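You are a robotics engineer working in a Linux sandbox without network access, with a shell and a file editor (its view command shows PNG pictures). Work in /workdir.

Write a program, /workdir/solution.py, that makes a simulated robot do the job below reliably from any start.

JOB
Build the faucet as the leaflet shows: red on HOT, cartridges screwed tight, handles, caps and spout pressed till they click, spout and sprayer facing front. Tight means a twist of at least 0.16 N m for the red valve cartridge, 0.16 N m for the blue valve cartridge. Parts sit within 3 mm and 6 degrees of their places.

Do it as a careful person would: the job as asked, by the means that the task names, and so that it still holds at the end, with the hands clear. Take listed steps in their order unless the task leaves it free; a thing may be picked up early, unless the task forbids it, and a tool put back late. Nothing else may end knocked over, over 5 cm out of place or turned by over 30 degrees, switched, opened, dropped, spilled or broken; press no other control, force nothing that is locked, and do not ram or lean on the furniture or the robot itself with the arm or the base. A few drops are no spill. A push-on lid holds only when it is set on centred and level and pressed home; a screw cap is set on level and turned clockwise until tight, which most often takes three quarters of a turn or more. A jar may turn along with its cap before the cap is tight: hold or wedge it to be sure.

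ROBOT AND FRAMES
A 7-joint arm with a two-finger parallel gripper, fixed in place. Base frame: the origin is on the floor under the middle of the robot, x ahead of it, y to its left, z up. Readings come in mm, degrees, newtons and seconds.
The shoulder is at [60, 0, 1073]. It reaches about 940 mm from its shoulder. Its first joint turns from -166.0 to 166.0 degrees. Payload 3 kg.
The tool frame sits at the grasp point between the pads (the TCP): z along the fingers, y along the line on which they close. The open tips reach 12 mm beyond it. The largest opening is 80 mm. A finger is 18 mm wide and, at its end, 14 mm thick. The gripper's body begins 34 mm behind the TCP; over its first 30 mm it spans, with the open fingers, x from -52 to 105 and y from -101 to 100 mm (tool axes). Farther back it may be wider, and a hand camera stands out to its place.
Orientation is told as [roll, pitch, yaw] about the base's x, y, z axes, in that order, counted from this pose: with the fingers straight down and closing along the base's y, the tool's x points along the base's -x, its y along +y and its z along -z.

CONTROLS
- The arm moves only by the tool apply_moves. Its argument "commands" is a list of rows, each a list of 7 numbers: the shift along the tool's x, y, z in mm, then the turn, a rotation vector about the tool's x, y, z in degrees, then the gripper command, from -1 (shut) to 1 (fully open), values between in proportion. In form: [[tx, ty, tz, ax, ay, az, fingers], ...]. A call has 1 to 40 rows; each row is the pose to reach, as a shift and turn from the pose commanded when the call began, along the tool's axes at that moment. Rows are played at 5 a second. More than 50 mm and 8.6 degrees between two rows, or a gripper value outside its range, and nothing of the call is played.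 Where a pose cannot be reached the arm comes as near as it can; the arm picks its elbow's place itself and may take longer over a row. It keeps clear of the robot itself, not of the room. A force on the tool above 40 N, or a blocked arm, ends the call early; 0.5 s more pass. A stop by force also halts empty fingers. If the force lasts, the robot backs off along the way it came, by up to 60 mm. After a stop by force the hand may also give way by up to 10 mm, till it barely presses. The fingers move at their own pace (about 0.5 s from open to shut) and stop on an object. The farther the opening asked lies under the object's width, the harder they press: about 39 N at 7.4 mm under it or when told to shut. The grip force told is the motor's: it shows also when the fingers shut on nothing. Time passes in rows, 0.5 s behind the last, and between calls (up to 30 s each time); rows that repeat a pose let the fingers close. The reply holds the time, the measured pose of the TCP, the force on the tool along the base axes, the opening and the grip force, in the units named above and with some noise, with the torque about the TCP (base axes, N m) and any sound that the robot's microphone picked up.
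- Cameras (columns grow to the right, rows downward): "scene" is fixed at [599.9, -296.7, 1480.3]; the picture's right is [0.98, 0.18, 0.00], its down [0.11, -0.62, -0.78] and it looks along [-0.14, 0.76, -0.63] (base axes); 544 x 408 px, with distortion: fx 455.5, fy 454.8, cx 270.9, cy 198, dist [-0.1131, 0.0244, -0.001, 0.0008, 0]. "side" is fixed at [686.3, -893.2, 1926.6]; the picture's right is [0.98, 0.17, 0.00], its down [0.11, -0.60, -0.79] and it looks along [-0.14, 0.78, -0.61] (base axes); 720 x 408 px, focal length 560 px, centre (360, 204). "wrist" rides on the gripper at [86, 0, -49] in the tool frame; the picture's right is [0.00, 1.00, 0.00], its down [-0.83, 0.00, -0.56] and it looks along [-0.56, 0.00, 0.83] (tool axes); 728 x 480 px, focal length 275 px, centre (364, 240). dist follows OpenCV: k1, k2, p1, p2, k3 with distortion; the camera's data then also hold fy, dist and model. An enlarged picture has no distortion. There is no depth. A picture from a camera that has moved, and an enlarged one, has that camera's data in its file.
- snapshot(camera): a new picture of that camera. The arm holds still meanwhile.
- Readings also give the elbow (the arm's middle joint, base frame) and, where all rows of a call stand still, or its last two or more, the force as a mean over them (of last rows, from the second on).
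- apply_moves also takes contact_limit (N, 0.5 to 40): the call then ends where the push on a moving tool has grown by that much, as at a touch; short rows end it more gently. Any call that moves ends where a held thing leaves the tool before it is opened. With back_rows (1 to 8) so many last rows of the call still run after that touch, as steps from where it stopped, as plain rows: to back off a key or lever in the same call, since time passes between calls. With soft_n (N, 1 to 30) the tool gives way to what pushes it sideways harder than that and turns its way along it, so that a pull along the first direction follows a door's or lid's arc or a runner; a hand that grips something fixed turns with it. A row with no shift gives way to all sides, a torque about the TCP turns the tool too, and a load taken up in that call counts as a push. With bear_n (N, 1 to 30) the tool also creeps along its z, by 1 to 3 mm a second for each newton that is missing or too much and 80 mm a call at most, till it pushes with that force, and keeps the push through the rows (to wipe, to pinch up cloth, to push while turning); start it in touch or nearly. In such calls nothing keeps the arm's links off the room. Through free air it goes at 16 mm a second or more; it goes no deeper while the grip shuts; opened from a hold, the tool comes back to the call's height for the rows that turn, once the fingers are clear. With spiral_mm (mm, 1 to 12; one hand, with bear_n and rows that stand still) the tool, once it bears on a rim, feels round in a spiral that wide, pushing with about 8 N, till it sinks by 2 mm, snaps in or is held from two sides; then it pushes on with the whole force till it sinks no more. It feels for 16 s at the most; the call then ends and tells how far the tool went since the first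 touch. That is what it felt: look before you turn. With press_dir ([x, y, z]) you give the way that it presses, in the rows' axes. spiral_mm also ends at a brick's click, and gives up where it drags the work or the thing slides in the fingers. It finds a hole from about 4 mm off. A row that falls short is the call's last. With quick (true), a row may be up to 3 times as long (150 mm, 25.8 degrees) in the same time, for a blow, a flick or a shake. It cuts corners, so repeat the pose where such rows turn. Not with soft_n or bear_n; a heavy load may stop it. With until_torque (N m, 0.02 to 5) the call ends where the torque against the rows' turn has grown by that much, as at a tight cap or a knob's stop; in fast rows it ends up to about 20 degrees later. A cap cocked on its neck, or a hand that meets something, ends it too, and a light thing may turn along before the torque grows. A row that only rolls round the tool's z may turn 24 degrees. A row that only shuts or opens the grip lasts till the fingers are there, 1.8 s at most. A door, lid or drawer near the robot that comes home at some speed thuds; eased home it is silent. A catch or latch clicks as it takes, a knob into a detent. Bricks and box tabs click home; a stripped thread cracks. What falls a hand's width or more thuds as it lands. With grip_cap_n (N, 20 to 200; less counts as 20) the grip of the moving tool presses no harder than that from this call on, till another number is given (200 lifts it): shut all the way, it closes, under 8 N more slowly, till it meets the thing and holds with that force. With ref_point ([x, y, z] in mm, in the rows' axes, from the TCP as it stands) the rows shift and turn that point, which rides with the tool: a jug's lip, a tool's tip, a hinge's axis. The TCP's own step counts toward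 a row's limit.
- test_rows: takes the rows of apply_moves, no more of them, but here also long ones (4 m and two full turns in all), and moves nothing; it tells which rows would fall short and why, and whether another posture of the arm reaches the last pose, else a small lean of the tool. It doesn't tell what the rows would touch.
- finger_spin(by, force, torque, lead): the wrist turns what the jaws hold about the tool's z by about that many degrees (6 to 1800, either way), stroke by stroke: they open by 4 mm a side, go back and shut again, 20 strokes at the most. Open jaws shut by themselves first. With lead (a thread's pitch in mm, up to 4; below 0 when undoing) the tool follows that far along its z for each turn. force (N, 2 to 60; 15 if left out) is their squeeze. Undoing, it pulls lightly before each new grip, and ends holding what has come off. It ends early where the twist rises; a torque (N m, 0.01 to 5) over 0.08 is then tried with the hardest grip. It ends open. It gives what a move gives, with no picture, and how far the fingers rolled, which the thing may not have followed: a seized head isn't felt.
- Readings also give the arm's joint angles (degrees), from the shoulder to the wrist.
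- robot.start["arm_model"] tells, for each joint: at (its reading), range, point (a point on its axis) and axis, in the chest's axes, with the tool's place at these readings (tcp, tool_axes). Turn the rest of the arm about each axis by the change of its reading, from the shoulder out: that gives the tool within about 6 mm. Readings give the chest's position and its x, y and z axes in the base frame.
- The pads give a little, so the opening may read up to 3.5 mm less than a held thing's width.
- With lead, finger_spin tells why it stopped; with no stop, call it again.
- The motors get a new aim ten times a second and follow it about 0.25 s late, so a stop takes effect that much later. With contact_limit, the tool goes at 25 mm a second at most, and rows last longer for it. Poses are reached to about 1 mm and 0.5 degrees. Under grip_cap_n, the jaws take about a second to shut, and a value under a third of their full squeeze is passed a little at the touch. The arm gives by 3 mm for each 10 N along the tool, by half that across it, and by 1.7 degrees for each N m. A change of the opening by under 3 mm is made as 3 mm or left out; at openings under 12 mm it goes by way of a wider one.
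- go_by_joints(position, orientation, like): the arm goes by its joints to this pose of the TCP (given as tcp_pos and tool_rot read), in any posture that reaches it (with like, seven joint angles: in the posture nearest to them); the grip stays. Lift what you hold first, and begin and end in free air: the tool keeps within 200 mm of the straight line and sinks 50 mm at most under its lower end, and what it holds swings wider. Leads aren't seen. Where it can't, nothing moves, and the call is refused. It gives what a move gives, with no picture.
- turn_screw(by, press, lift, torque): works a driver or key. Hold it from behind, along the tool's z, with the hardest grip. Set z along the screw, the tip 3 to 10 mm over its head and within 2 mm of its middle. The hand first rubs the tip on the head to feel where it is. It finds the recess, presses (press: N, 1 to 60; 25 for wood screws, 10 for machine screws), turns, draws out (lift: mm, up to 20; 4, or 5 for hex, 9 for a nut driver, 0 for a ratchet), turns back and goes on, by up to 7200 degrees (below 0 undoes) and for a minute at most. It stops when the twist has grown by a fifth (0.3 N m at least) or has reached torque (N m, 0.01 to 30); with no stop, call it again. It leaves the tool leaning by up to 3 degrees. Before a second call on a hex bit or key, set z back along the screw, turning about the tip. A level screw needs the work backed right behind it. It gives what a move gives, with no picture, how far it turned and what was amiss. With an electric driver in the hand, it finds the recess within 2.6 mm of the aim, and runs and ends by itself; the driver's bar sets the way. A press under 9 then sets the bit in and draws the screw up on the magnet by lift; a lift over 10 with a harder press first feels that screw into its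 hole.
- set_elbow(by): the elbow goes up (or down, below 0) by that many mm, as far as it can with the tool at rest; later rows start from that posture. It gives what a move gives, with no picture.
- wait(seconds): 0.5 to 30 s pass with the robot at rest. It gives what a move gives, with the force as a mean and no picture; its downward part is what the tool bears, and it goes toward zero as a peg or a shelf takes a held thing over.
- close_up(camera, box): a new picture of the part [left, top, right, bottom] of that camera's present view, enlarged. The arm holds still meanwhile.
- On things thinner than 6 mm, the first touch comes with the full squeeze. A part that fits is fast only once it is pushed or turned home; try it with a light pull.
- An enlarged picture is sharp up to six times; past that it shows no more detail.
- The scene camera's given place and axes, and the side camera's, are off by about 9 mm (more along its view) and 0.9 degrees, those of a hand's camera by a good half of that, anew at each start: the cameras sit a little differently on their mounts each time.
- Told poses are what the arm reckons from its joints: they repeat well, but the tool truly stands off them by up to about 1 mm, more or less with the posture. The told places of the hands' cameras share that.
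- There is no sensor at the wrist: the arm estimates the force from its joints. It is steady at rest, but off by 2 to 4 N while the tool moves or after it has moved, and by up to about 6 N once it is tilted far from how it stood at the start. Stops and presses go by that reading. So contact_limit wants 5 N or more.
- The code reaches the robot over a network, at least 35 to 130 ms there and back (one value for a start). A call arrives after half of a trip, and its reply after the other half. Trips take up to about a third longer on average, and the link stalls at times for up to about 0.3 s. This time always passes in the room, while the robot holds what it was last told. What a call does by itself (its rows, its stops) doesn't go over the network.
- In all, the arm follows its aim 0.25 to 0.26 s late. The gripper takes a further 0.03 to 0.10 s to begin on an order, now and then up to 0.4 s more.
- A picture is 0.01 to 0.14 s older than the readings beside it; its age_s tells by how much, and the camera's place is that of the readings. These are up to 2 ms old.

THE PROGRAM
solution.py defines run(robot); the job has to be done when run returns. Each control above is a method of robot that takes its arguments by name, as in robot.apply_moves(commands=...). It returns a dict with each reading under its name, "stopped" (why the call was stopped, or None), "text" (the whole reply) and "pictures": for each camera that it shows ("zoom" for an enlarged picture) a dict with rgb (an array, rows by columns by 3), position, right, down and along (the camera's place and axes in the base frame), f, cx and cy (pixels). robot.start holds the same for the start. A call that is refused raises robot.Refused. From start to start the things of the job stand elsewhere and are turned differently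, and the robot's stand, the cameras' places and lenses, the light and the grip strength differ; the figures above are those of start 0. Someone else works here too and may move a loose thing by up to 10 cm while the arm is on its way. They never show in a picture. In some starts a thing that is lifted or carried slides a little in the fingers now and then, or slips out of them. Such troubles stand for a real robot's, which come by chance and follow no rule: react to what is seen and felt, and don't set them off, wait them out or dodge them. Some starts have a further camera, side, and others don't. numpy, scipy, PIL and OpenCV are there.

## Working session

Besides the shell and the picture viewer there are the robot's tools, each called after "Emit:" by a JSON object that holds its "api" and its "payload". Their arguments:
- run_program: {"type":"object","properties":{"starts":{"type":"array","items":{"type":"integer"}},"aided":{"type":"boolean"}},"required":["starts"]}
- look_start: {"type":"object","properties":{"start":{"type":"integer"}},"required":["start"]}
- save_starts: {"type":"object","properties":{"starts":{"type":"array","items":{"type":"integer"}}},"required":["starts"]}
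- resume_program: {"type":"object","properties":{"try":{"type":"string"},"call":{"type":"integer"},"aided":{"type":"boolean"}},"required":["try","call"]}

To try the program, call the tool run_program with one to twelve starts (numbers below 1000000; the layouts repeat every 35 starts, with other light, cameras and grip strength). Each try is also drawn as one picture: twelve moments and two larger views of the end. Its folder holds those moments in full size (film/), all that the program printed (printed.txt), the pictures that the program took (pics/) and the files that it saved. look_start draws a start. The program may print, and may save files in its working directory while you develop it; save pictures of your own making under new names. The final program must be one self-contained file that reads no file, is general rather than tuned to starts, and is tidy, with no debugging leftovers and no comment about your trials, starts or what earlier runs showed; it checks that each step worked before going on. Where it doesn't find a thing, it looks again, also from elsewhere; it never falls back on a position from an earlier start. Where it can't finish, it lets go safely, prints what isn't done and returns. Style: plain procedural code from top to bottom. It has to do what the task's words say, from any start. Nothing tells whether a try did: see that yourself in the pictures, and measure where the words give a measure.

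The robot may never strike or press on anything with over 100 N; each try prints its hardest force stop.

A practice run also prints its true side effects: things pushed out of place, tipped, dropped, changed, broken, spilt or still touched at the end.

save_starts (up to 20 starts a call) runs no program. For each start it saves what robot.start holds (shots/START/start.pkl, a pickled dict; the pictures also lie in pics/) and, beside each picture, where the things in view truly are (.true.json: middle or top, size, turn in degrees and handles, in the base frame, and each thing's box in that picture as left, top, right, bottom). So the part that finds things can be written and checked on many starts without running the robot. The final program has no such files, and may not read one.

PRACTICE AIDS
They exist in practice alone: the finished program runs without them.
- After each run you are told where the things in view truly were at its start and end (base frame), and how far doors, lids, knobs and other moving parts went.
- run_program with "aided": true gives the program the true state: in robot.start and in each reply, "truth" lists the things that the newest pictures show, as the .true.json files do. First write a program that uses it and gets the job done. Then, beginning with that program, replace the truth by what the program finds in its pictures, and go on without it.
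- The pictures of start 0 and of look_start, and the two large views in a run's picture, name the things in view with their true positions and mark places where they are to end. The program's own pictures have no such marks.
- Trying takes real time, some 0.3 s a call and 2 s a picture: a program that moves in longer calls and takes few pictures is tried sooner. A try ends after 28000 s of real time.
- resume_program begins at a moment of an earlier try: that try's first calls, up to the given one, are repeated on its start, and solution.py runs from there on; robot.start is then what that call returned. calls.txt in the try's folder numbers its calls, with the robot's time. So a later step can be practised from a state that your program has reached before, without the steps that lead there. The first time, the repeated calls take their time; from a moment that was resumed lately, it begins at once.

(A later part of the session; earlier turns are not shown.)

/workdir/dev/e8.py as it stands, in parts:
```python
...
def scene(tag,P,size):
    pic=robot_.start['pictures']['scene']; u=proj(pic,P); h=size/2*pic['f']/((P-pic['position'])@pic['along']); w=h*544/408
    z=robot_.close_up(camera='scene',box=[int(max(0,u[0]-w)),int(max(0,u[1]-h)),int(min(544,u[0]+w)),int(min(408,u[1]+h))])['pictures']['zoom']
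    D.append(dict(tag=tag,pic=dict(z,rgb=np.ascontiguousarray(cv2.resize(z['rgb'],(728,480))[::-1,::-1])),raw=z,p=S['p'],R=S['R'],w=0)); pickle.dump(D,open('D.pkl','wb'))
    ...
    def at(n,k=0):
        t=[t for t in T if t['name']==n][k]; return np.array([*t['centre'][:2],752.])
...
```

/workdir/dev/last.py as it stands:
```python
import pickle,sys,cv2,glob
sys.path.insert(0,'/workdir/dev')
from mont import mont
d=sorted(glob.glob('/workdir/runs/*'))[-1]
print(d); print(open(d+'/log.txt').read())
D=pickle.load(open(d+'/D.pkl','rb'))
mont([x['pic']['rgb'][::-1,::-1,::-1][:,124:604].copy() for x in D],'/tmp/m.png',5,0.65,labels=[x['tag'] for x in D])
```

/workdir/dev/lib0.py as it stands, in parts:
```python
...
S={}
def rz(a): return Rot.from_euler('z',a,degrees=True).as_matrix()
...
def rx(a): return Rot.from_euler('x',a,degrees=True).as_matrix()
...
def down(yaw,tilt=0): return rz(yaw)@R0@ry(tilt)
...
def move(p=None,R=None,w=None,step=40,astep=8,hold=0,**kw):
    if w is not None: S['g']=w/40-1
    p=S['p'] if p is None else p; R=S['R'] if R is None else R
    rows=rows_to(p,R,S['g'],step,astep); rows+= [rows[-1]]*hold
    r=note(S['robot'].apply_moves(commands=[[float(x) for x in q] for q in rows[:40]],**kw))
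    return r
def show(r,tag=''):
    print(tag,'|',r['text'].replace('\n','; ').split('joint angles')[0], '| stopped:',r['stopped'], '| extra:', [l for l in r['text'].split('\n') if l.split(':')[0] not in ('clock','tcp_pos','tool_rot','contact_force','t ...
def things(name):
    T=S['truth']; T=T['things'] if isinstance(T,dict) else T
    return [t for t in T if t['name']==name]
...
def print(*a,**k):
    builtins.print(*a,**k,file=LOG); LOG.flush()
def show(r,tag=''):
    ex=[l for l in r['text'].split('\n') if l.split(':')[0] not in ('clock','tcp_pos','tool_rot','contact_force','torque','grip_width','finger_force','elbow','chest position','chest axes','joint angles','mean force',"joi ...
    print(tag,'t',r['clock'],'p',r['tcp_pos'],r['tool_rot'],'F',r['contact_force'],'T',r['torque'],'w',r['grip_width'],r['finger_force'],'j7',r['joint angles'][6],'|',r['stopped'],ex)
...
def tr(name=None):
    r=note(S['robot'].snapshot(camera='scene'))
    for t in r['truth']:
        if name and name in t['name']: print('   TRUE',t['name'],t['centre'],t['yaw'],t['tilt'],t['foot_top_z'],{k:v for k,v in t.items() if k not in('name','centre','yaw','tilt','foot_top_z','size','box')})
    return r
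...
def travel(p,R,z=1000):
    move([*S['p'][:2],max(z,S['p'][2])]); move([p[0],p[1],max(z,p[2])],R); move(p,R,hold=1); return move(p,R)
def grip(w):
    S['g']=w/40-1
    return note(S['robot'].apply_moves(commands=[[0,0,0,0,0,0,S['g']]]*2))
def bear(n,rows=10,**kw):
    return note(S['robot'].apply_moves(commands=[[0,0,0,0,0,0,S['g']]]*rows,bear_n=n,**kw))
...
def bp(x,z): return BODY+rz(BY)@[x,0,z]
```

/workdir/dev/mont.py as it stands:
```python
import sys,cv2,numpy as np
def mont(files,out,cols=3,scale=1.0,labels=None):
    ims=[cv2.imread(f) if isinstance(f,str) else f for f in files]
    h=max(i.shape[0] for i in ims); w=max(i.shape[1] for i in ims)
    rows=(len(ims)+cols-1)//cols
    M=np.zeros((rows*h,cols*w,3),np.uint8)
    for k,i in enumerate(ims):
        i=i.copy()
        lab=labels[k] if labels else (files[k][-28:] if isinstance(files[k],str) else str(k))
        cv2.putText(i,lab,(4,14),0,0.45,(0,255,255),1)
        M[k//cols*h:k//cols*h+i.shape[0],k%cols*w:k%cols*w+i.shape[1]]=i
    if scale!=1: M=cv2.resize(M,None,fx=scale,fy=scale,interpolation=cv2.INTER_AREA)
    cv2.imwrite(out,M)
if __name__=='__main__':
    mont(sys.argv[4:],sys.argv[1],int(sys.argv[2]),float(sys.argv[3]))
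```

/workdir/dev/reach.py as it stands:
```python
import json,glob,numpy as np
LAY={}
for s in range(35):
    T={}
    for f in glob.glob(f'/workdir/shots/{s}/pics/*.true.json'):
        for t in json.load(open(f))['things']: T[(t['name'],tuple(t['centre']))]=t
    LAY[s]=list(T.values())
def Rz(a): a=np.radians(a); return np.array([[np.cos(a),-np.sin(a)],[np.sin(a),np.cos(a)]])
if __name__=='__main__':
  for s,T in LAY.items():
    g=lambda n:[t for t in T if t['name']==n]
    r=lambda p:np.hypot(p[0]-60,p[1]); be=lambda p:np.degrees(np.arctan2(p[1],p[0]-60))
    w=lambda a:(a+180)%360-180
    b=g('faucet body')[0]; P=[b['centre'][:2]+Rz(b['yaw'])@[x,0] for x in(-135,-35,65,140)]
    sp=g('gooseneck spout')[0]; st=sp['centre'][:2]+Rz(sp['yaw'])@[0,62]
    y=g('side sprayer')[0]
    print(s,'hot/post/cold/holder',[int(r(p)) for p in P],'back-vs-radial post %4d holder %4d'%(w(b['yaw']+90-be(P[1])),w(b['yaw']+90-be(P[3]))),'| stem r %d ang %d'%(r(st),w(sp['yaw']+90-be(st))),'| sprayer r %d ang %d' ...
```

Emit:
{"api": "run_program", "payload": {"starts": [0], "aided": true}}

```text
start 0: the program ran to its end; ended at 90 s after 85 calls; force stops 0; side effects: wj tap spout on the floor; picture: runs/012_start0/film.png
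truly, at the start (base frame, mm): faucet body middle [549.0, 473.0, 792.0], turned -46.0 degrees; valve cover middle [240.0, 472.0, 764.0], turned 133.0 degrees; valve cover middle [477.0, 382.0, 770.0], turned -149.0 degrees; spout collar middle [243.0, 610.0, 761.0], turned 36.0 degrees; side sprayer middle [822.0, 264.0, 808.0], turned -46.0 degrees; red valve cartridge middle [412.0, 674.0, 778.0], turned -46.0 degrees; red ringed handle middle [303.0, 549.0, 771.0], turned -46.0 degrees; red index cap middle [383.0, 455.0, 759.0], turned 20.0 degrees; blue valve cartridge middle [744.0, 327.0, 778.0], turned -46.0 degrees; blue ringed handle middle [614.0, 224.0, 771.0], turned -46.0 degrees; blue index cap middle [554.0, 258.0, 759.0], turned -126.0 degrees; gooseneck spout middle [320.0, 739.0, 860.0], turned -46.0 degrees; gray kit board middle [520.0, 445.0, 763.0], turned -46.0 degrees
truly, at the end (base frame, mm): faucet body middle [549.0, 473.0, 792.0], turned -46.0 degrees; valve cover middle [240.0, 471.0, 764.0], turned 133.0 degrees; valve cover middle [477.0, 382.0, 770.0], turned -149.0 degrees; spout collar middle [525.0, 499.0, 797.0], turned 33.0 degrees; side sprayer middle [641.0, 366.0, 830.0], turned -46.0 degrees; red valve cartridge middle [412.0, 674.0, 778.0], turned -46.0 degrees; red ringed handle middle [303.0, 549.0, 771.0], turned -46.0 degrees; red index cap middle [383.0, 455.0, 759.0], turned 20.0 degrees; blue valve cartridge middle [744.0, 327.0, 778.0], turned -46.0 degrees; blue ringed handle middle [615.0, 224.0, 771.0], turned -46.0 degrees; blue index cap middle [554.0, 259.0, 759.0], turned -126.0 degrees; gooseneck spout middle [684.0, 285.0, 13.0], turned 160.0 degrees; gray kit board middle [520.0, 445.0, 763.0],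 turned -46.0 degrees; faucet leaflet middle [732.0, 714.0, 873.0], turned -58.0 degrees
```

```bash
cd /workdir; rm -f /tmp/m.png; python3 dev/last.py | cut -c1-250
```

```text
/workdir/runs/012_start0
collar t 20.2 p [524.9, 498.5, 842.7] [-0.2, -0.1, 43.9] F [0.3, -0.8, 1.4] T [-0.05, -0.03, 0.03] w 43.0 39.2 j7 3.1 | stopped in row 7: the force on the tool changed by as much as was asked; the commanded pose now lies on the row's line, as far alo
   TRUE spout collar [525.0, 499.0, 797.0] 33.0 0 [788.0, 806.0] {}
down t 32.6 p [319.9, 738.8, 955.8] [0.1, -2.7, 43.8] F [-0.3, -1.1, 0.4] T [0.17, -0.06, -0.05] w 49.9 0.0 j7 29.6 | None []
grip t 33.9 p [319.8, 738.8, 955.9] [0.1, -2.7, 43.8] F [-0.2, -1.0, 0.3] T [0.18, -0.04, -0.06] w 20.7 39.2 j7 29.6 | None []
   TRUE spout collar [525.0, 499.0, 797.0] 33.0 0 [788.0, 806.0] {}
   TRUE gooseneck spout [320.0, 739.0, 860.0] -46.0 3 [747.0, 973.0] {}
lift t 36.2 p [317.5, 736.7, 1015.8] [0.1, -2.7, 43.8] F [-0.3, 0.5, -1.9] T [-0.08, -0.06, -0.03] w 20.7 39.1 j7 29.4 | None []
   TRUE spout collar [525.0, 499.0, 797.0] 33.0 0 [788.0, 806.0] {}
   TRUE gooseneck spout [318.0, 737.0, 920.0] -46.0 3 [806.0, 1033.0] {}
   TRUE spout collar [525.0, 499.0, 797.0] 33.0 0 [788.0, 806.0] {}
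   TRUE gooseneck spout [480.0, 455.0, 958.0] -47.0 1 [847.0, 1068.0] {}
{'name': 'gooseneck spout', 'centre': [480.0, 455.0, 958.0], 'size': [30.0, 144.0, 220.0], 'yaw': -47.0, 'tilt': 1, 'foot_top_z': [847.0, 1068.0]}
corr [3.33274069 4.69284412 0.        ]
touch t 44.8 p [483.4, 458.7, 1038.6] [-0.2, 0.4, 43.4] F [-1.0, -0.6, -1.5] T [0.02, -0.03, 0.08] w 20.7 38.5 j7 4.0 | stopped in row 8: the force on the tool changed by as much as was asked; the commanded pose now lies on the row's line, as far alo
bottom 79.59999999999991
   TRUE spout collar [525.0, 499.0, 797.0] 33.0 0 [788.0, 806.0] {}
   TRUE gooseneck spout [480.0, 455.0, 942.0] -47.0 1 [832.0, 1053.0] {}
bear6 t 47.1 p [483.2, 458.5, 1038.5] [-0.2, 0.3, 43.4] F [-1.7, -1.9, 3.4] T [0.06, -0.01, 0.08] w 20.7 39.1 j7 4.0 | None []
bottom 79.5
   TRUE spout collar [525.0, 499.0, 797.0] 33.0 0 [788.0, 806.0] {}
   TRUE gooseneck spout [480.0, 455.0, 942.0] -47.0 0 [832.0, 1053.0] {}
bear12 t 49.5 p [482.7, 458.0, 1038.1] [-0.2, 0.0, 43.4] F [-3.8, -3.8, 10.5] T [-0.01, -0.01, 0.06] w 20.7 39.0 j7 4.0 | None []
bottom 79.09999999999991
   TRUE spout collar [525.0, 499.0, 797.0] 33.0 0 [788.0, 806.0] {}
   TRUE gooseneck spout [480.0, 455.0, 942.0] -47.0 0 [832.0, 1052.0] {}
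bear20 t 51.9 p [483.5, 458.7, 1038.3] [-0.2, -0.3, 43.4] F [-4.2, -4.3, 17.3] T [-0.07, 0.14, -0.05] w 20.7 39.3 j7 4.0 | None []
bottom 79.29999999999995
   TRUE spout collar [525.0, 499.0, 797.0] 33.0 0 [788.0, 806.0] {}
   TRUE gooseneck spout [480.0, 455.0, 942.0] -47.0 0 [832.0, 1053.0] {}
bear28 t 54.2 p [483.7, 459.1, 1038.3] [-0.2, -0.7, 43.4] F [-5.5, -6.0, 25.4] T [0.01, 0.09, -0.06] w 20.7 38.6 j7 4.1 | None []
bottom 79.29999999999995
   TRUE spout collar [525.0, 499.0, 797.0] 33.0 0 [788.0, 806.0] {}
   TRUE gooseneck spout [481.0, 456.0, 942.0] -47.0 1 [832.0, 1053.0] {}
open t 56.3 p [483.9, 459.5, 1037.3] [-0.3, -0.7, 43.3] F [0.0, -0.3, 0.2] T [0.07, 0.03, -0.13] w 49.7 0.1 j7 4.2 | None []
   TRUE spout collar [525.0, 499.0, 797.0] 33.0 0 [788.0, 806.0] {}
   TRUE gooseneck spout [684.0, 285.0, 13.0] 167.0 91 [-5.0, 31.0] {}
   TRUE faucet body [549.0, 473.0, 792.0] -46.0 0 [752.0, 832.0] {}
down t 67.9 p [827.7, 270.4, 849.9] [0.2, -15.0, 43.6] F [-0.4, 0.4, 1.6] T [-0.24, -0.09, -0.04] w 49.7 0.0 j7 -32.8 | None []
grip t 69.2 p [827.8, 270.3, 849.8] [0.2, -15.0, 43.6] F [-0.2, 0.6, 1.8] T [-0.26, -0.1, -0.03] w 24.4 39.3 j7 -32.8 | None []
   TRUE side sprayer [821.0, 264.0, 808.0] -47.0 1 [752.0, 865.0] {}
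lift t 71.6 p [827.5, 270.5, 910.3] [0.2, -15.0, 43.6] F [0.2, 0.6, 0.1] T [-0.04, 0.04, 0.02] w 24.4 39.4 j7 -31.8 | None []
   TRUE side sprayer [821.0, 264.0, 869.0] -47.0 1 [812.0, 925.0] {}
   TRUE side sprayer [641.0, 366.0, 868.0] -46.0 1 [812.0, 925.0] {}
touch t 79.0 p [646.5, 373.1, 894.6] [0.1, -15.2, 43.9] F [-0.9, -1.1, 1.0] T [-0.01, -0.08, -0.03] w 24.4 39.1 j7 -19.7 | stopped in row 7: the force on the tool changed by as much as was asked; the commanded pose now lies on the row's line, as far 
bottom 44.60000000000002
   TRUE side sprayer [640.0, 367.0, 853.0] -46.0 1 [796.0, 909.0] {}
bear6 t 81.4 p [646.3, 372.3, 885.5] [0.1, -15.2, 43.9] F [0.4, -0.3, 0.9] T [0.07, 0.22, 0.06] w 24.4 38.7 j7 -20.0 | None []
bottom 35.5
   TRUE side sprayer [640.0, 366.0, 844.0] -46.0 1 [787.0, 900.0] {}
bear12 t 83.8 p [646.7, 372.5, 871.7] [0.3, -15.1, 43.9] F [-2.1, -0.3, 10.1] T [-0.08, 0.3, 0.07] w 24.4 39.4 j7 -20.3 | None []
bottom 21.700000000000045
   TRUE side sprayer [640.0, 366.0, 830.0] -46.0 0 [774.0, 887.0] {}
bear20 t 86.1 p [647.4, 373.0, 871.7] [0.2, -15.4, 43.9] F [-3.2, -0.9, 19.1] T [-0.03, 0.29, 0.02] w 24.4 39.0 j7 -20.2 | None []
bottom 21.700000000000045
   TRUE side sprayer [641.0, 367.0, 830.0] -46.0 0 [774.0, 887.0] {}
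open t 88.4 p [647.6, 372.8, 870.8] [0.1, -15.2, 43.9] F [0.5, -0.6, 0.2] T [0.24, 0.2, -0.08] w 50.4 0.1 j7 -20.2 | None []
   TRUE side sprayer [641.0, 366.0, 830.0] -46.0 0 [774.0, 887.0] {}
```

View /tmp/m.png

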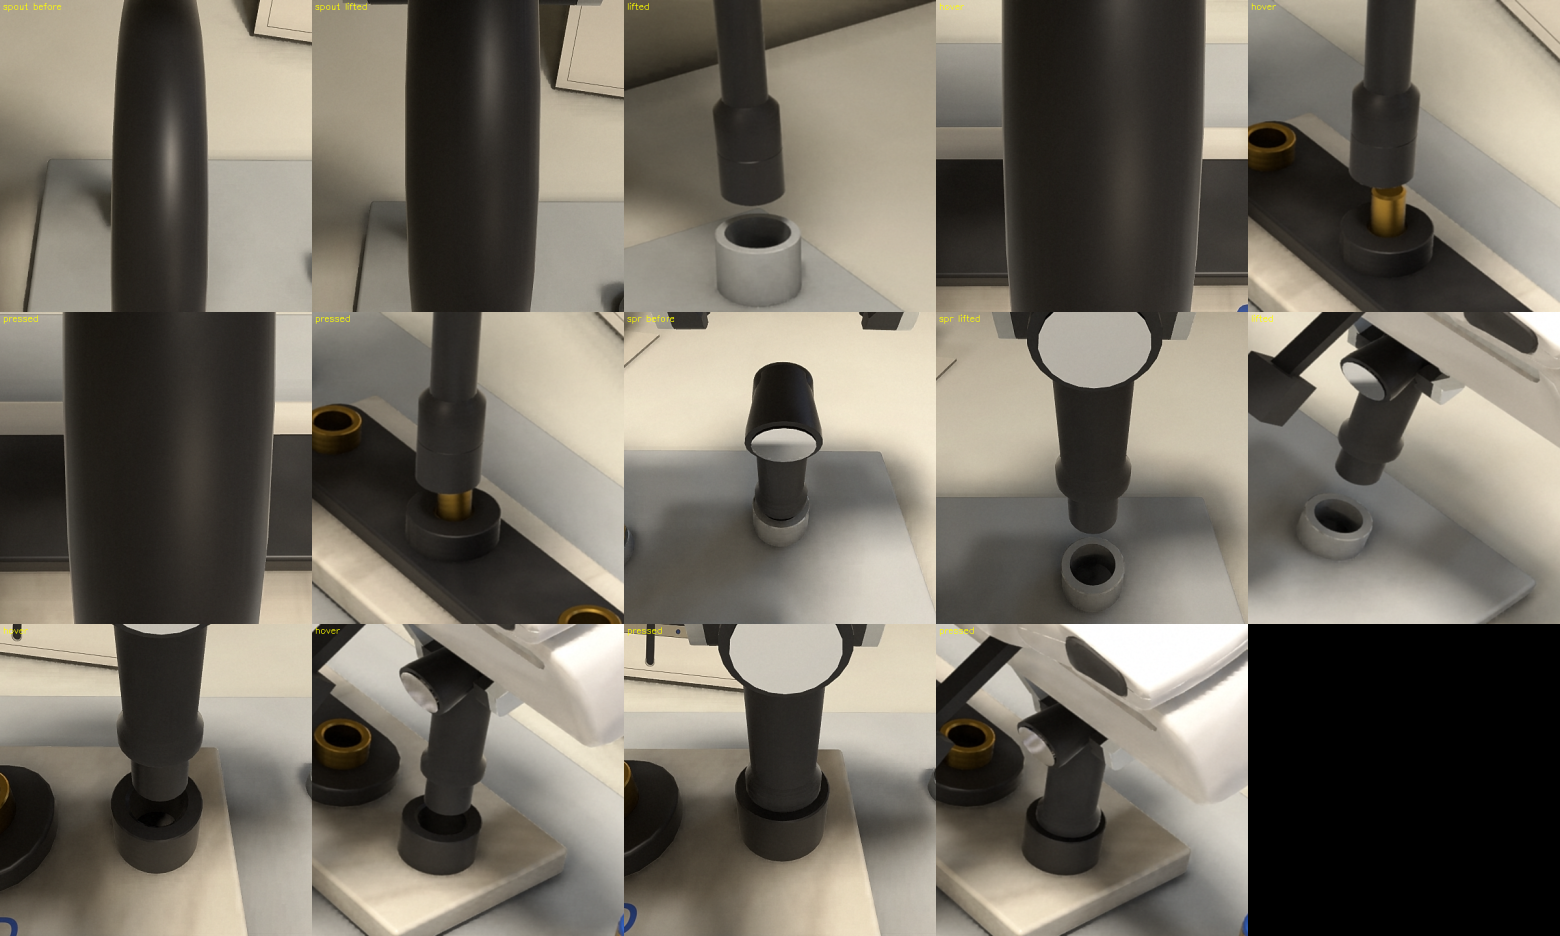

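```bash
cd /workdir; python3 - <<'EOF'
s=open('dev/e8.py').read()
i=s.index("    # spout")
s=s[:i]+'''    Rs=I@rx(3); foot=at('gooseneck spout')+I@[0,62.9,1]
    gp=np.array([0,-58,207.]); G=foot+Rs@gp; Rg=Rs@down(90)
    grip(50); travel(G+[0,0,50],Rg,1040); show(move(G,Rg,step=15,hold=1,contact_limit=10),'down'); show(grip(0),'grip'); tr('spout')
    show(move(S['p']+Rs@[0,0,60],step=10,hold=1),'lift'); tr('spout')
    travel(bp(-35,90)+I@gp,R,1070); tr('spout'); scene('hover',bp(-35,120),260)
    t=things('gooseneck spout')[0]; Rn=rz(t['yaw'])@rx(0); print(t)
    d=bp(-35,0)-(np.array(t['centre'])+Rn@[0,57.2,0]); d[2]=0; print('corr',d)
    show(move(S['p']-[0,0,50],step=3,contact_limit=5),'touch'); print('bottom',S['p'][2]-752-207); tr('gooseneck')
    if S['p'][2]-752-207>75:
        show(bear(10,8,spiral_mm=5),'spiral'); print('bottom',S['p'][2]-752-207); tr('gooseneck')
    for f in (6,12,20,28):
        r=bear(f,8); show(r,'bear%d'%f); print('bottom',S['p'][2]-752-207); tr('gooseneck')
        if 'snap' in r['text']: break
    scene('pressed',bp(-35,70),160)
    if S['p'][2]-752-207>75: return
    show(grip(50),'open'); move(S['p']+[0,0,50]); tr('gooseneck'); tr('body'); scene('released',bp(-35,120),260)
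    t=things('gooseneck spout')[0]; z0=t['centre'][2]-110-752
    gp=np.array([0,-17,192.]); G=bp(-35,z0)+I@gp
    travel(G,R,1060); show(grip(0),'grip2'); tr('gooseneck'); scene('regrasp',bp(-35,200),260)
    for f in (10,20,28):
        r=bear(f,8); show(r,'bear%d'%f); print('bottom',S['p'][2]-752-192); tr('gooseneck')
        if 'snap' in r['text']: break
    scene('pressed',bp(-35,70),160)
    show(move(S['p']+[0,0,1.5]),'ease')
    z=S['p'][2]-752-192
    for a in (10,20,0):
        show(move(bp(-35,z)+rz(BY+a)@gp,down(BY+90+a),astep=3,hold=1),'turn %d'%a); tr('gooseneck'); tr('body')
    show(move(S['p']+[0,0,6],step=1,contact_limit=6),'pull'); tr('gooseneck'); tr('body')
    show(move(bp(-35,z)+I@gp),'back')
    show(grip(50),'open'); move(S['p']+[0,0,50]); tr('gooseneck'); tr('body'); scene('released',bp(-35,120),260)
'''
open('dev/e9.py','w').write(s)
EOF
cat dev/lib0.py dev/vis.py dev/e9.py > solution.py
```

```text
(no output)
```

Emit:
{"api": "run_program", "payload": {"starts": [0], "aided": true}}

```text
start 0: the program ran to its end; ended at 86 s after 81 calls; force stops 0; side effects: none; picture: runs/013_start0/film.png
truly, at the start (base frame, mm): faucet body middle [549.0, 473.0, 792.0], turned -46.0 degrees; valve cover middle [240.0, 472.0, 764.0], turned 133.0 degrees; valve cover middle [477.0, 382.0, 770.0], turned -149.0 degrees; spout collar middle [243.0, 610.0, 761.0], turned 36.0 degrees; side sprayer middle [822.0, 264.0, 808.0], turned -46.0 degrees; red valve cartridge middle [412.0, 674.0, 778.0], turned -46.0 degrees; red ringed handle middle [303.0, 549.0, 771.0], turned -46.0 degrees; red index cap middle [383.0, 455.0, 759.0], turned 20.0 degrees; blue valve cartridge middle [744.0, 327.0, 778.0], turned -46.0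 degrees; blue ringed handle middle [614.0, 224.0, 771.0], turned -46.0 degrees; blue index cap middle [554.0, 258.0, 759.0], turned -126.0 degrees; gooseneck spout middle [320.0, 739.0, 860.0], turned -46.0 degrees; gray kit board middle [520.0, 445.0, 763.0], turned -46.0 degrees
truly, at the end (base frame, mm): faucet body middle [549.0, 473.0, 792.0], turned -46.0 degrees; valve cover middle [240.0, 471.0, 764.0], turned 133.0 degrees; valve cover middle [477.0, 382.0, 770.0], turned -149.0 degrees; spout collar middle [525.0, 499.0, 797.0], turned 33.0 degrees; side sprayer middle [822.0, 264.0, 808.0], turned -46.0 degrees; red valve cartridge middle [412.0, 674.0, 778.0], turned -46.0 degrees; red ringed handle middle [303.0, 549.0, 771.0], turned -46.0 degrees; red index cap middle [383.0, 455.0, 759.0], turned 20.0 degrees; blue valve cartridge middle [744.0, 327.0, 778.0], turned -46.0 degrees; blue ringed handle middle [615.0, 224.0, 771.0], turned -46.0 degrees; blue index cap middle [554.0, 259.0, 759.0], turned -126.0 degrees; gooseneck spout middle [480.0, 455.0, 915.0], turned -46.0 degrees; gray kit board middle [520.0, 445.0, 763.0], turned -46.0 degrees; faucet leaflet middle [732.0, 714.0, 873.0], turned -58.0 degrees
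```

```bash
cd /workdir; rm -f /tmp/m.png; python3 dev/last.py | cut -c1-330
```

```text
/workdir/runs/013_start0
collar t 20.2 p [524.9, 498.5, 842.7] [-0.2, -0.1, 43.9] F [0.3, -0.8, 1.4] T [-0.05, -0.03, 0.03] w 43.0 39.2 j7 3.1 | stopped in row 7: the force on the tool changed by as much as was asked; the commanded pose now lies on the row's line, as far along as the tool got ["stopped in row 7: the force on the tool changed by as much 
   TRUE spout collar [525.0, 499.0, 797.0] 33.0 0 [788.0, 806.0] {}
down t 33.7 p [315.6, 735.3, 955.8] [-0.1, -3.2, 43.4] F [0.7, 1.0, 0.8] T [0.01, 0.04, 0.17] w 49.9 0.1 j7 30.5 | None []
grip t 34.9 p [315.6, 735.3, 955.9] [-0.1, -3.2, 43.4] F [1.0, 0.9, 0.8] T [-0.01, 0.06, 0.19] w 20.7 39.2 j7 30.5 | None []
   TRUE spout collar [525.0, 499.0, 797.0] 33.0 0 [788.0, 806.0] {}
   TRUE gooseneck spout [320.0, 739.0, 860.0] -47.0 3 [747.0, 973.0] {}
lift t 37.3 p [313.5, 733.4, 1015.8] [-0.1, -3.1, 43.4] F [0.7, -0.4, -2.5] T [0.03, 0.28, -0.11] w 20.7 39.0 j7 30.2 | None []
   TRUE spout collar [525.0, 499.0, 797.0] 33.0 0 [788.0, 806.0] {}
   TRUE gooseneck spout [318.0, 737.0, 920.0] -46.0 3 [807.0, 1033.0] {}
   TRUE spout collar [525.0, 499.0, 797.0] 33.0 0 [788.0, 806.0] {}
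   TRUE gooseneck spout [484.0, 459.0, 953.0] -46.0 0 [843.0, 1064.0] {}
{'name': 'gooseneck spout', 'centre': [484.0, 459.0, 953.0], 'size': [30.0, 144.0, 220.0], 'yaw': -46.0, 'tilt': 0, 'foot_top_z': [843.0, 1064.0]}
corr [ 0.01993585 -0.03130847  0.        ]
touch t 46.7 p [483.3, 458.4, 1014.2] [-0.1, -0.2, 43.5] F [0.4, 2.3, 0.0] T [-0.05, 0.02, -0.07] w 20.7 38.6 j7 4.0 | stopped in row 14: the force on the tool changed by as much as was asked; the commanded pose now lies on the row's line, as far along as the tool got ["stopped in row 14: the force on the tool changed by as much
bottom 55.200000000000045
   TRUE gooseneck spout [484.0, 459.0, 918.0] -46.0 0 [808.0, 1028.0] {}
bear6 t 49.1 p [483.1, 458.4, 1013.9] [-0.1, -0.3, 43.5] F [0.0, 1.7, 4.3] T [-0.01, 0.03, -0.06] w 20.7 38.8 j7 4.0 | None []
bottom 54.89999999999998
   TRUE gooseneck spout [484.0, 459.0, 918.0] -46.0 0 [807.0, 1028.0] {}
bear12 t 51.5 p [482.8, 458.3, 1013.7] [-0.1, -0.4, 43.5] F [-1.3, 0.2, 9.5] T [0.01, 0.02, -0.03] w 20.7 39.0 j7 4.0 | None []
bottom 54.700000000000045
   TRUE gooseneck spout [484.0, 459.0, 917.0] -46.0 0 [807.0, 1028.0] {}
bear20 t 53.8 p [483.2, 458.2, 1013.6] [0.1, -0.4, 43.5] F [-2.9, -1.1, 16.6] T [-0.1, 0.01, -0.1] w 20.7 39.6 j7 3.9 | None []
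bottom 54.60000000000002
   TRUE gooseneck spout [484.0, 459.0, 917.0] -46.0 0 [807.0, 1027.0] {}
bear28 t 56.2 p [482.4, 458.0, 1012.3] [0.2, -0.6, 43.5] F [-8.1, -9.0, 26.8] T [-0.06, 0.18, -0.09] w 20.7 38.9 j7 3.9 | None ['heard: snap']
bottom 53.299999999999955
   TRUE gooseneck spout [484.0, 459.0, 916.0] -47.0 0 [806.0, 1026.0] {}
open t 58.5 p [482.4, 457.9, 1012.3] [0.2, -0.6, 43.5] F [0.7, 0.9, 0.9] T [-0.06, 0.13, -0.1] w 49.7 0.1 j7 3.9 | None []
   TRUE gooseneck spout [484.0, 459.0, 916.0] -47.0 0 [806.0, 1026.0] {}
   TRUE faucet body [549.0, 473.0, 792.0] -46.0 0 [752.0, 832.0] {}
grip2 t 65.2 p [512.9, 486.9, 997.9] [0.0, 0.2, 44.0] F [-0.7, 0.9, 1.3] T [0.01, -0.11, -0.23] w 20.7 39.1 j7 3.5 | None []
   TRUE gooseneck spout [484.0, 459.0, 916.0] -47.0 0 [806.0, 1026.0] {}
bear10 t 67.7 p [512.9, 487.0, 997.9] [0.0, 0.2, 43.9] F [-2.1, -1.3, 9.6] T [-0.08, -0.04, -0.22] w 20.7 38.6 j7 3.6 | None []
bottom 53.89999999999998
   TRUE gooseneck spout [484.0, 459.0, 916.0] -47.0 0 [806.0, 1026.0] {}
bear20 t 70.1 p [513.0, 487.0, 997.9] [0.0, 0.0, 43.9] F [-4.8, -4.2, 21.3] T [-0.17, 0.02, -0.3] w 20.7 38.6 j7 3.7 | None []
bottom 53.89999999999998
   TRUE gooseneck spout [484.0, 459.0, 916.0] -47.0 0 [806.0, 1026.0] {}
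bear28 t 72.6 p [513.0, 487.0, 997.9] [0.0, -0.2, 43.8] F [-6.6, -6.2, 28.2] T [-0.19, -0.01, -0.31] w 20.7 39.5 j7 3.8 | None []
bottom 53.89999999999998
   TRUE gooseneck spout [484.0, 459.0, 916.0] -47.0 0 [806.0, 1026.0] {}
ease t 73.8 p [513.0, 487.0, 997.9] [0.0, -0.2, 43.8] F [-6.3, -5.6, 24.9] T [-0.12, -0.06, -0.35] w 20.7 38.5 j7 3.8 | None []
turn 10 t 75.5 p [513.7, 487.7, 995.9] [-0.9, -0.3, 52.5] F [-7.4, 3.8, 19.1] T [-0.44, -0.59, -0.87] w 22.3 38.8 j7 -4.0 | None []
   TRUE gooseneck spout [484.0, 459.0, 916.0] -47.0 0 [806.0, 1026.0] {}
   TRUE faucet body [549.0, 473.0, 792.0] -46.0 0 [752.0, 832.0] {}
turn 20 t 77.4 p [514.7, 487.6, 992.8] [-0.4, 0.0, 64.2] F [-9.6, 15.0, 11.4] T [-0.36, -0.75, -1.02] w 25.3 39.4 j7 -15.5 | None []
   TRUE gooseneck spout [484.0, 459.0, 916.0] -46.0 0 [806.0, 1026.0] {}
   TRUE faucet body [549.0, 473.0, 792.0] -46.0 0 [752.0, 832.0] {}
turn 0 t 79.8 p [517.8, 479.4, 992.3] [1.5, 0.8, 45.3] F [-0.7, 1.4, 3.7] T [0.02, -0.11, -0.14] w 20.7 39.4 j7 0.6 | None ['heard: pop']
   TRUE gooseneck spout [487.0, 456.0, 917.0] -46.0 3 [806.0, 1027.0] {}
   TRUE faucet body [549.0, 473.0, 792.0] -46.0 0 [752.0, 832.0] {}
pull t 81.9 p [517.7, 479.6, 993.7] [1.3, 0.8, 45.3] F [-0.6, 0.3, 2.1] T [0.06, 0.0, -0.08] w 20.7 39.1 j7 0.7 | stopped in row 5: the force on the tool changed by as much as was asked; the commanded pose now lies on the row's line, as far along as the tool got ["stopped in row 5: the force on the tool changed by as much as was
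   TRUE gooseneck spout [487.0, 456.0, 918.0] -46.0 3 [807.0, 1029.0] {}
   TRUE faucet body [549.0, 473.0, 792.0] -46.0 0 [752.0, 832.0] {}
back t 83.0 p [514.4, 485.4, 994.8] [0.3, 1.0, 45.0] F [1.7, -1.7, 0.7] T [-0.33, -0.41, -0.02] w 20.9 39.3 j7 2.3 | None []
open t 84.2 p [513.3, 486.8, 997.1] [1.1, 0.8, 45.0] F [0.1, 0.9, 1.2] T [-0.05, 0.05, 0.02] w 49.9 0.1 j7 1.9 | None []
   TRUE gooseneck spout [480.0, 455.0, 915.0] -46.0 3 [801.0, 1028.0] {}
   TRUE faucet body [549.0, 473.0, 792.0] -46.0 0 [752.0, 832.0] {}
```

```bash
cd /workdir; python3 -c "
import pickle
s=pickle.load(open('shots/0/start.pkl','rb'))
print(s['arm_model']); print(s.keys()); print({k:v for k,v in s['pictures']['scene'].items() if k!='rgb'})
"; grep -h -i "spin\|rolled\|stroke" runs/*/log.txt runs/*/printed.txt | cut -c1-700 | head -12; grep -v "^hover\|^inhand" runs/010_start0/log.txt | head -75 | cut -c1-190
```

```text
{'at': [61.45, -19.21, 1.0, 147.94, 0.44, 51.22, 62.13], 'range': [[-164.0, 164.0], [-99.0, 99.0], [-164.0, 164.0], [6.0, 174.0], [-164.0, 164.0], [-33.0, 179.0], [-209.0, 119.0]], 'point': [[60.0, 0.0, 0.0], [60.0, 0.0, 0.0], [10.3, -91.3, 298.4], [46.3, -22.2, 325.5], [209.9, 288.5, 149.7], [209.9, 288.5, 149.7], [251.1, 366.4, 42.7]], 'axis': [[0.0, 0.0, 1.0], [-0.8784, 0.4779, 0.0], [-0.1572, -0.289, 0.9443], [-0.8862, 0.4634, -0.0057], [0.3647, 0.6896, -0.6256], [-0.8839, 0.4676, 0.0002], [0.0002, 0.0009, -1.0]], 'slides': [False, False, False, False, False, False, False], 'tcp': [251.1, 366.5, -57.3], 'tool_axes': [[-1.0, 0.0002, -0.0002], [0.0002, 1.0, 0.0009], [0.0002, 0.0009, -1.0]]}
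dict_keys(['stopped', 'text', 'clock', 'tcp_pos', 'tool_rot', 'contact_force', 'torque', 'grip_width', 'finger_force', 'joint angles', 'elbow', 'chest position', 'chest axes', 'pictures', 'arm_model'])
{'position': array([ 599.9, -296.7, 1480.3]), 'right': array([0.984, 0.178, 0.   ]), 'down': array([ 0.1123, -0.621 , -0.7757]), 'along': array([-0.1381,  0.7633, -0.6311]), 'f': 455.5, 'cx': 270.9, 'cy': 198.0, 'fy': 454.8, 'dist': array([-0.1131,  0.0244, -0.001 ,  0.0008,  0.    ]), 'model': 'radial', 'age_s': 0.038}
spin t 53.2 p [593.8, 425.7, 818.4] [-0.5, -0.5, 44.0] F [-0.4, 0.6, 0.7] T [0.07, -0.02, 0.16] w 41.4 0.1 j7 -2.4 | None ['fingers rolled: 360.0', 'strokes: 4']
spin t 81.2 p [593.9, 426.0, 817.0] [-0.8, -0.4, 43.7] F [0.9, -0.4, 1.0] T [0.07, -0.09, -0.07] w 41.4 0.0 j7 0.1 | None ['fingers rolled: 360.0', 'strokes: 4']
spin t 116.1 p [593.9, 426.1, 815.7] [-0.7, -0.3, 44.9] F [0.5, 0.0, 1.4] T [-0.25, -0.08, -0.07] w 41.4 0.0 j7 0.0 | the twist at the wrist rose to the torque asked for ['fingers rolled: 314.0', 'strokes: 5', 'stopped: the twist at the wrist rose to the torque asked for']
spin t 128.2 p [594.1, 426.2, 815.7] [-0.3, -0.4, 43.3] F [-0.3, -0.6, 1.5] T [0.26, -0.06, -0.19] w 41.4 0.0 j7 1.0 | the twist at the wrist rose to the torque asked for ['fingers rolled: 2.0', 'strokes: 2', 'stopped: the twist at the wrist rose to the torque asked for']
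spin t 222.7 p [454.7, 569.9, 815.6] [0.6, 0.4, -77.8] F [0.3, -0.4, 2.3] T [0.16, -0.06, 0.14] w 41.4 0.0 j7 118.8 | None ['fingers rolled: 880.0', 'strokes: 6']
down t 238.3 p [477.5, 382.4, 774.1] [-0.1, 0.0, 43.9] F [1.7, -0.7, 0.1] T [0.01, 0.19, 0.01] w 62.3 0.1 j7 -20.1 | None []
grip t 239.9 p [477.2, 382.1, 774.2] [0.0, 0.1, 43.9] F [0.8, -0.9, 0.8] T [0.14, -0.16, 0.09] w 43.5 39.3 j7 -20.2 | None []
lift t 241.7 p [476.9, 381.9, 844.3] [0.0, 0.1, 43.9] F [0.7, -0.2, 0.8] T [0.17, 0.13, -0.09] w 43.5 39.4 j7 -15.5 | None []
corr [ 0.32 -0.78 -0.4 ]
aligned t 248.8 p [595.1, 426.5, 869.1] [0.0, 0.4, 43.8] F [1.1, 0.7, 0.9] T [0.15, 0.16, -0.02] w 43.5 39.5 j7 -19.3 | None []
TCP z for bottom at board: 774.1
touch t 254.0 p [595.4, 426.3, 810.2] [0.0, 0.3, 43.8] F [-0.5, -0.9, 1.5] T [0.16, -0.06, 0.04] w 43.5 38.7 j7 -20.3 | stopped in row 23: the force on the tool changed by as much as was ask
bottom 36.10000000000002
   TRUE valve cover [239.0, 471.0, 764.0] 133.0 20 [740.0, 788.0] {}
   TRUE valve cover [595.0, 426.0, 806.0] -149.0 0 [788.0, 824.0] {}
bear6 t 256.5 p [595.5, 426.4, 810.1] [-0.1, 0.1, 43.8] F [-2.5, -2.1, 7.2] T [0.16, -0.15, 0.02] w 43.5 38.9 j7 -20.3 | None []
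bottom 36.0
   TRUE valve cover [239.0, 471.0, 764.0] 133.0 20 [740.0, 788.0] {}
   TRUE valve cover [595.0, 426.0, 806.0] -149.0 0 [788.0, 824.0] {}
bear12 t 258.9 p [595.5, 426.5, 810.1] [-0.1, 0.1, 43.8] F [-4.8, -4.1, 13.0] T [0.13, -0.15, 0.03] w 43.5 38.8 j7 -20.2 | None []
bottom 36.0
   TRUE valve cover [239.0, 471.0, 764.0] 133.0 20 [740.0, 788.0] {}
   TRUE valve cover [595.0, 426.0, 806.0] -149.0 0 [788.0, 824.0] {}
bear20 t 261.3 p [595.6, 426.6, 810.1] [-0.1, 0.1, 43.8] F [-9.7, -6.6, 19.8] T [0.1, -0.39, -0.1] w 43.5 39.1 j7 -20.2 | None []
bottom 36.0
   TRUE valve cover [239.0, 471.0, 764.0] 133.0 20 [740.0, 788.0] {}
   TRUE valve cover [595.0, 426.0, 806.0] -149.0 0 [788.0, 824.0] {}
open t 263.2 p [596.6, 426.7, 810.1] [-0.1, 0.0, 43.8] F [-0.8, -0.5, 0.8] T [0.12, -0.14, -0.05] w 62.3 0.0 j7 -20.1 | None []
   TRUE valve cover [239.0, 471.0, 764.0] 133.0 20 [740.0, 788.0] {}
   TRUE valve cover [595.0, 426.0, 806.0] -149.0 0 [788.0, 824.0] {}
down t 274.6 p [615.1, 224.3, 776.2] [0.1, -0.1, 43.8] F [0.4, 1.5, 0.3] T [-0.23, 0.13, 0.24] w 62.3 0.1 j7 -42.2 | None []
grip t 275.8 p [615.1, 224.3, 776.1] [0.1, -0.1, 43.8] F [0.3, 1.6, 0.3] T [-0.24, 0.11, 0.23] w 43.5 39.0 j7 -42.2 | None []
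lift t 277.6 p [615.1, 224.2, 846.4] [0.1, -0.1, 43.8] F [0.8, -0.1, 0.6] T [0.06, 0.03, 0.22] w 43.5 39.4 j7 -39.1 | None []
corr [ 0.15 -0.16 -1.19]
aligned t 285.0 p [595.3, 427.5, 871.9] [-0.1, -0.2, 43.9] F [0.4, 0.1, 0.0] T [-0.02, 0.11, 0.01] w 43.5 38.9 j7 -18.5 | None []
TCP z for bottom at board: 774.9
touch t 286.6 p [595.0, 427.1, 864.1] [-0.1, -0.2, 43.9] F [-1.1, -0.2, 0.8] T [0.25, -0.05, 0.21] w 43.5 39.0 j7 -18.6 | stopped in row 5: the force on the tool changed by as much as was as
bottom 89.20000000000005
   TRUE blue ringed handle [595.0, 427.0, 859.0] -46.0 0 [840.0, 879.0] {}
bear6 t 289.0 p [595.1, 427.0, 864.0] [-0.1, -0.2, 43.8] F [-2.7, -1.6, 6.0] T [0.2, -0.01, 0.2] w 43.5 39.2 j7 -18.6 | None []
bottom 89.10000000000002
   TRUE blue ringed handle [595.0, 427.0, 859.0] -46.0 0 [840.0, 879.0] {}
bear12 t 291.4 p [595.2, 427.0, 863.9] [-0.2, -0.1, 43.8] F [-4.2, -2.9, 11.5] T [0.14, 0.08, 0.19] w 43.5 39.2 j7 -18.6 | None []
bottom 89.0
   TRUE blue ringed handle [595.0, 427.0, 859.0] -46.0 0 [839.0, 879.0] {}
bear20 t 293.7 p [596.4, 428.3, 862.8] [-0.1, -0.2, 43.8] F [-5.2, -3.2, 19.0] T [-0.04, 0.15, 0.05] w 43.5 39.3 j7 -18.5 | None []
bottom 87.89999999999998
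   TRUE blue ringed handle [596.0, 428.0, 858.0] -46.0 5 [837.0, 880.0] {}
open t 295.8 p [596.4, 428.2, 862.7] [-0.1, -0.2, 43.9] F [0.1, 0.1, 0.6] T [0.16, -0.06, 0.09] w 61.4 0.1 j7 -18.5 | None []
   TRUE blue ringed handle [594.0, 426.0, 846.0] -52.0 0 [826.0, 865.0] {}
down t 307.1 p [553.9, 258.9, 765.8] [0.0, 0.0, 43.8] F [-0.2, 0.5, 1.5] T [0.08, -0.01, -0.05] w 35.4 0.0 j7 -37.1 | None []
grip t 308.3 p [553.9, 258.9, 765.8] [0.0, 0.0, 43.8] F [-0.5, 0.0, 1.2] T [0.16, -0.08, -0.07] w 17.9 39.4 j7 -37.1 | None []
lift t 310.1 p [553.8, 258.8, 835.7] [0.0, 0.0, 43.8] F [-0.4, 0.0, 1.3] T [0.03, 0.1, -0.03] w 17.9 38.7 j7 -33.1 | None []
corr [ 0.55  0.09 -0.96]
aligned t 317.3 p [595.9, 427.7, 883.3] [0.0, 0.0, 43.9] F [0.2, -0.1, 0.5] T [0.16, -0.07, -0.18] w 17.9 39.1 j7 -18.1 | None []
TCP z for bottom at board: 763.3
touch t 318.9 p [595.5, 428.0, 877.7] [0.0, 0.0, 43.8] F [0.5, -0.6, 0.7] T [0.2, 0.06, -0.2] w 17.9 39.1 j7 -18.1 | stopped in row 4: the force on the tool changed by as much as was asked; 
bottom 114.40000000000009
   TRUE blue index cap [595.0, 428.0, 872.0] -126.0 0 [865.0, 879.0] {}
bear6 t 321.2 p [595.7, 427.2, 876.3] [0.0, 0.1, 43.8] F [-1.9, -3.0, 5.0] T [0.15, 0.07, -0.2] w 17.9 39.5 j7 -18.2 | None []
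bottom 113.0
   TRUE blue index cap [595.0, 427.0, 871.0] -126.0 0 [863.0, 878.0] {}
bear12 t 323.6 p [594.9, 426.7, 870.3] [0.1, 0.2, 43.8] F [-6.6, -4.3, 10.8] T [0.08, -0.02, 0.03] w 17.9 39.4 j7 -18.2 | None ['heard: snap']
bottom 107.0
   TRUE blue index cap [595.0, 426.0, 864.0] -126.0 1 [857.0, 872.0] {}
bear20 t 325.9 p [594.7, 426.6, 868.9] [0.1, -0.2, 43.8] F [-11.0, -7.0, 19.6] T [0.11, -0.01, 0.0] w 17.9 38.7 j7 -18.4 | None ['heard: snap']
bottom 105.60000000000002
   TRUE blue index cap [594.0, 426.0, 863.0] -125.0 1 [856.0, 871.0] {}
open t 328.2 p [594.6, 426.6, 868.9] [0.2, -0.5, 43.8] F [-0.5, -0.3, 1.3] T [0.13, 0.01, -0.03] w 35.9 0.2 j7 -18.4 | None []
   TRUE blue index cap [594.0, 426.0, 863.0] -125.0 0 [856.0, 871.0] {}
down t 340.3 p [242.6, 610.0, 766.3] [0.3, 0.3, 43.8] F [1.6, 0.0, 2.1] T [0.1, 0.11, 0.01] w 61.9 0.0 j7 17.6 | None []
grip t 341.6 p [242.6, 609.9, 766.4] [0.3, 0.3, 43.8] F [1.5, 0.3, 2.2] T [0.06, 0.13, 0.02] w 43.0 38.7 j7 17.6 | None []
lift t 343.4 p [241.4, 609.8, 836.7] [0.3, 0.4, 43.8] F [-0.8, -0.6, 0.1] T [0.07, -0.08, -0.04] w 43.0 39.2 j7 18.8 | None []
corr [-0.75 -1.11 -0.34]
aligned t 351.3 p [524.2, 497.3, 854.9] [-0.1, 0.1, 43.8] F [0.1, 0.9, 0.9] T [0.08, -0.13, -0.27] w 43.0 38.8 j7 -9.2 | None []
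TCP z for bottom at board: 766.9
touch t 353.9 p [524.1, 497.7, 834.1] [-0.6, 0.0, 43.7] F [-1.3, 0.2, 1.5] T [0.08, -0.2, -0.07] w 43.0 38.7 j7 -9.0 | stopped in row 10: the force on the tool changed by as much as was aske
bottom 67.20000000000005
   TRUE spout collar [524.0, 498.0, 829.0] 36.0 1 [819.0, 838.0] {}
bear6 t 356.3 p [524.1, 497.5, 833.6] [-0.8, -0.1, 43.9] F [-1.0, 0.0, 5.8] T [-0.07, -0.33, -0.21] w 43.0 39.1 j7 -9.1 | None []
```

```bash
cd /workdir; cat > /tmp/a.py <<'EOF'
import sys,pickle,numpy as np
sys.path.insert(0,'dev')
from reach import LAY,Rz
for s in range(35):
    st=pickle.load(open(f'shots/{s}/start.pkl','rb')); p=st['pictures']['scene']
    c=p['position']+p['along']*(752-p['position'][2])/p['along'][2]
    T=LAY[s]; g=lambda n:[t for t in T if t['name']==n]
    b0=np.degrees(np.arctan2(c[1],c[0]-60)); r0=np.hypot(c[0]-60,c[1])
    loc=lambda t:(Rz(-b0)@(np.array(t['centre'][:2])-[60,0])).round()
    P=np.array([loc(t) for t in T if t['name'] not in('gray kit board','faucet leaflet')])
    bd=g('gray kit board'); lf=g('faucet leaflet')
    sp=g('gooseneck spout')[0]
    print(s,round(b0),round(r0),'fwd',P[:,0].min(),P[:,0].max(),'left',P[:,1].min(),P[:,1].max(),'spout yaw',round(sp['yaw']+90-b0),'board',loc(bd[0]) if bd else None,'leaf',(loc(lf[0]),round(lf[0]['yaw']+90-b0)) if lf else None, {t['name'] for t in T}-{t['name'] for t in LAY[0]})
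EOF
python3 /tmp/a.py
```

```text
0 57 697 fwd 486.0 761.0 left -494.0 186.0 spout yaw -13 board [ 624. -143.] leaf None set()
1 -37 502 fwd 313.0 658.0 left -388.0 298.0 spout yaw -10 board [489. -38.] leaf (array([ 806., -189.]), -3) {'faucet leaflet'}
2 69 589 fwd 354.0 803.0 left -470.0 173.0 spout yaw -25 board None leaf None set()
3 68 631 fwd 365.0 779.0 left -446.0 277.0 spout yaw -21 board None leaf None set()
4 12 604 fwd 441.0 702.0 left -409.0 279.0 spout yaw -13 board [570. -57.] leaf None set()
5 6 447 fwd 323.0 583.0 left -350.0 403.0 spout yaw -6 board [477.  -2.] leaf None set()
6 59 686 fwd 456.0 843.0 left -493.0 235.0 spout yaw -14 board None leaf None set()
7 67 821 fwd 458.0 820.0 left -485.0 175.0 spout yaw -21 board [ 644. -133.] leaf None set()
8 -12 676 fwd 459.0 739.0 left -258.0 504.0 spout yaw 11 board [585.  65.] leaf None set()
9 -33 671 fwd 468.0 772.0 left -393.0 293.0 spout yaw -10 board [652. -42.] leaf None set()
10 58 694 fwd 496.0 827.0 left -463.0 265.0 spout yaw -12 board [699. -66.] leaf None set()
11 16 690 fwd 411.0 708.0 left -458.0 218.0 spout yaw -15 board [ 564. -107.] leaf None set()
12 76 589 fwd 348.0 761.0 left -474.0 140.0 spout yaw -31 board [ 534. -134.] leaf None set()
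13 12 560 fwd 357.0 671.0 left -478.0 260.0 spout yaw -13 board [534. -68.] leaf None set()
14 58 608 fwd 443.0 745.0 left -489.0 191.0 spout yaw -13 board None leaf None set()
15 60 649 fwd 474.0 769.0 left -510.0 175.0 spout yaw -15 board None leaf None set()
16 52 571 fwd 467.0 705.0 left -420.0 266.0 spout yaw -9 board [589. -71.] leaf None set()
17 63 707 fwd 452.0 794.0 left -455.0 211.0 spout yaw -19 board [ 629. -103.] leaf None set()
18 5 598 fwd 503.0 732.0 left -410.0 280.0 spout yaw -6 board None leaf None set()
19 -45 597 fwd 346.0 674.0 left -475.0 215.0 spout yaw 1 board [ 493. -136.] leaf (array([ 799., -149.]), 0) {'faucet leaflet'}
20 6 504 fwd 268.0 624.0 left -534.0 156.0 spout yaw -6 board [ 446. -186.] leaf None set()
21 -29 664 fwd 474.0 787.0 left -432.0 240.0 spout yaw -17 board [631. -80.] leaf None set()
22 -29 674 fwd 413.0 813.0 left -436.0 251.0 spout yaw -17 board None leaf None set()
23 59 623 fwd 389.0 701.0 left -488.0 191.0 spout yaw -15 board [ 560. -135.] leaf None set()
24 -25 616 fwd 376.0 751.0 left -467.0 204.0 spout yaw -20 board [ 581. -116.] leaf None set()
25 62 527 fwd 441.0 775.0 left -417.0 259.0 spout yaw -17 board [591. -65.] leaf None set()
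26 68 651 fwd 370.0 776.0 left -476.0 200.0 spout yaw -23 board None leaf None set()
27 0 517 fwd 369.0 614.0 left -459.0 237.0 spout yaw -2 board [ 528. -111.] leaf None set()
28 73 716 fwd 409.0 805.0 left -473.0 153.0 spout yaw -28 board None leaf None set()
29 54 502 fwd 394.0 638.0 left -321.0 366.0 spout yaw -10 board [521.  29.] leaf None set()
30 59 549 fwd 411.0 768.0 left -455.0 339.0 spout yaw -14 board [548. -38.] leaf None set()
31 50 515 fwd 417.0 657.0 left -384.0 434.0 spout yaw -7 board None leaf None set()
32 47 643 fwd 462.0 805.0 left -483.0 324.0 spout yaw -3 board [637. -23.] leaf None set()
33 49 713 fwd 543.0 743.0 left -374.0 388.0 spout yaw -2 board [649. -27.] leaf None set()
34 -47 475 fwd 327.0 579.0 left -278.0 413.0 spout yaw -1 board [494.  64.] leaf None set()
```

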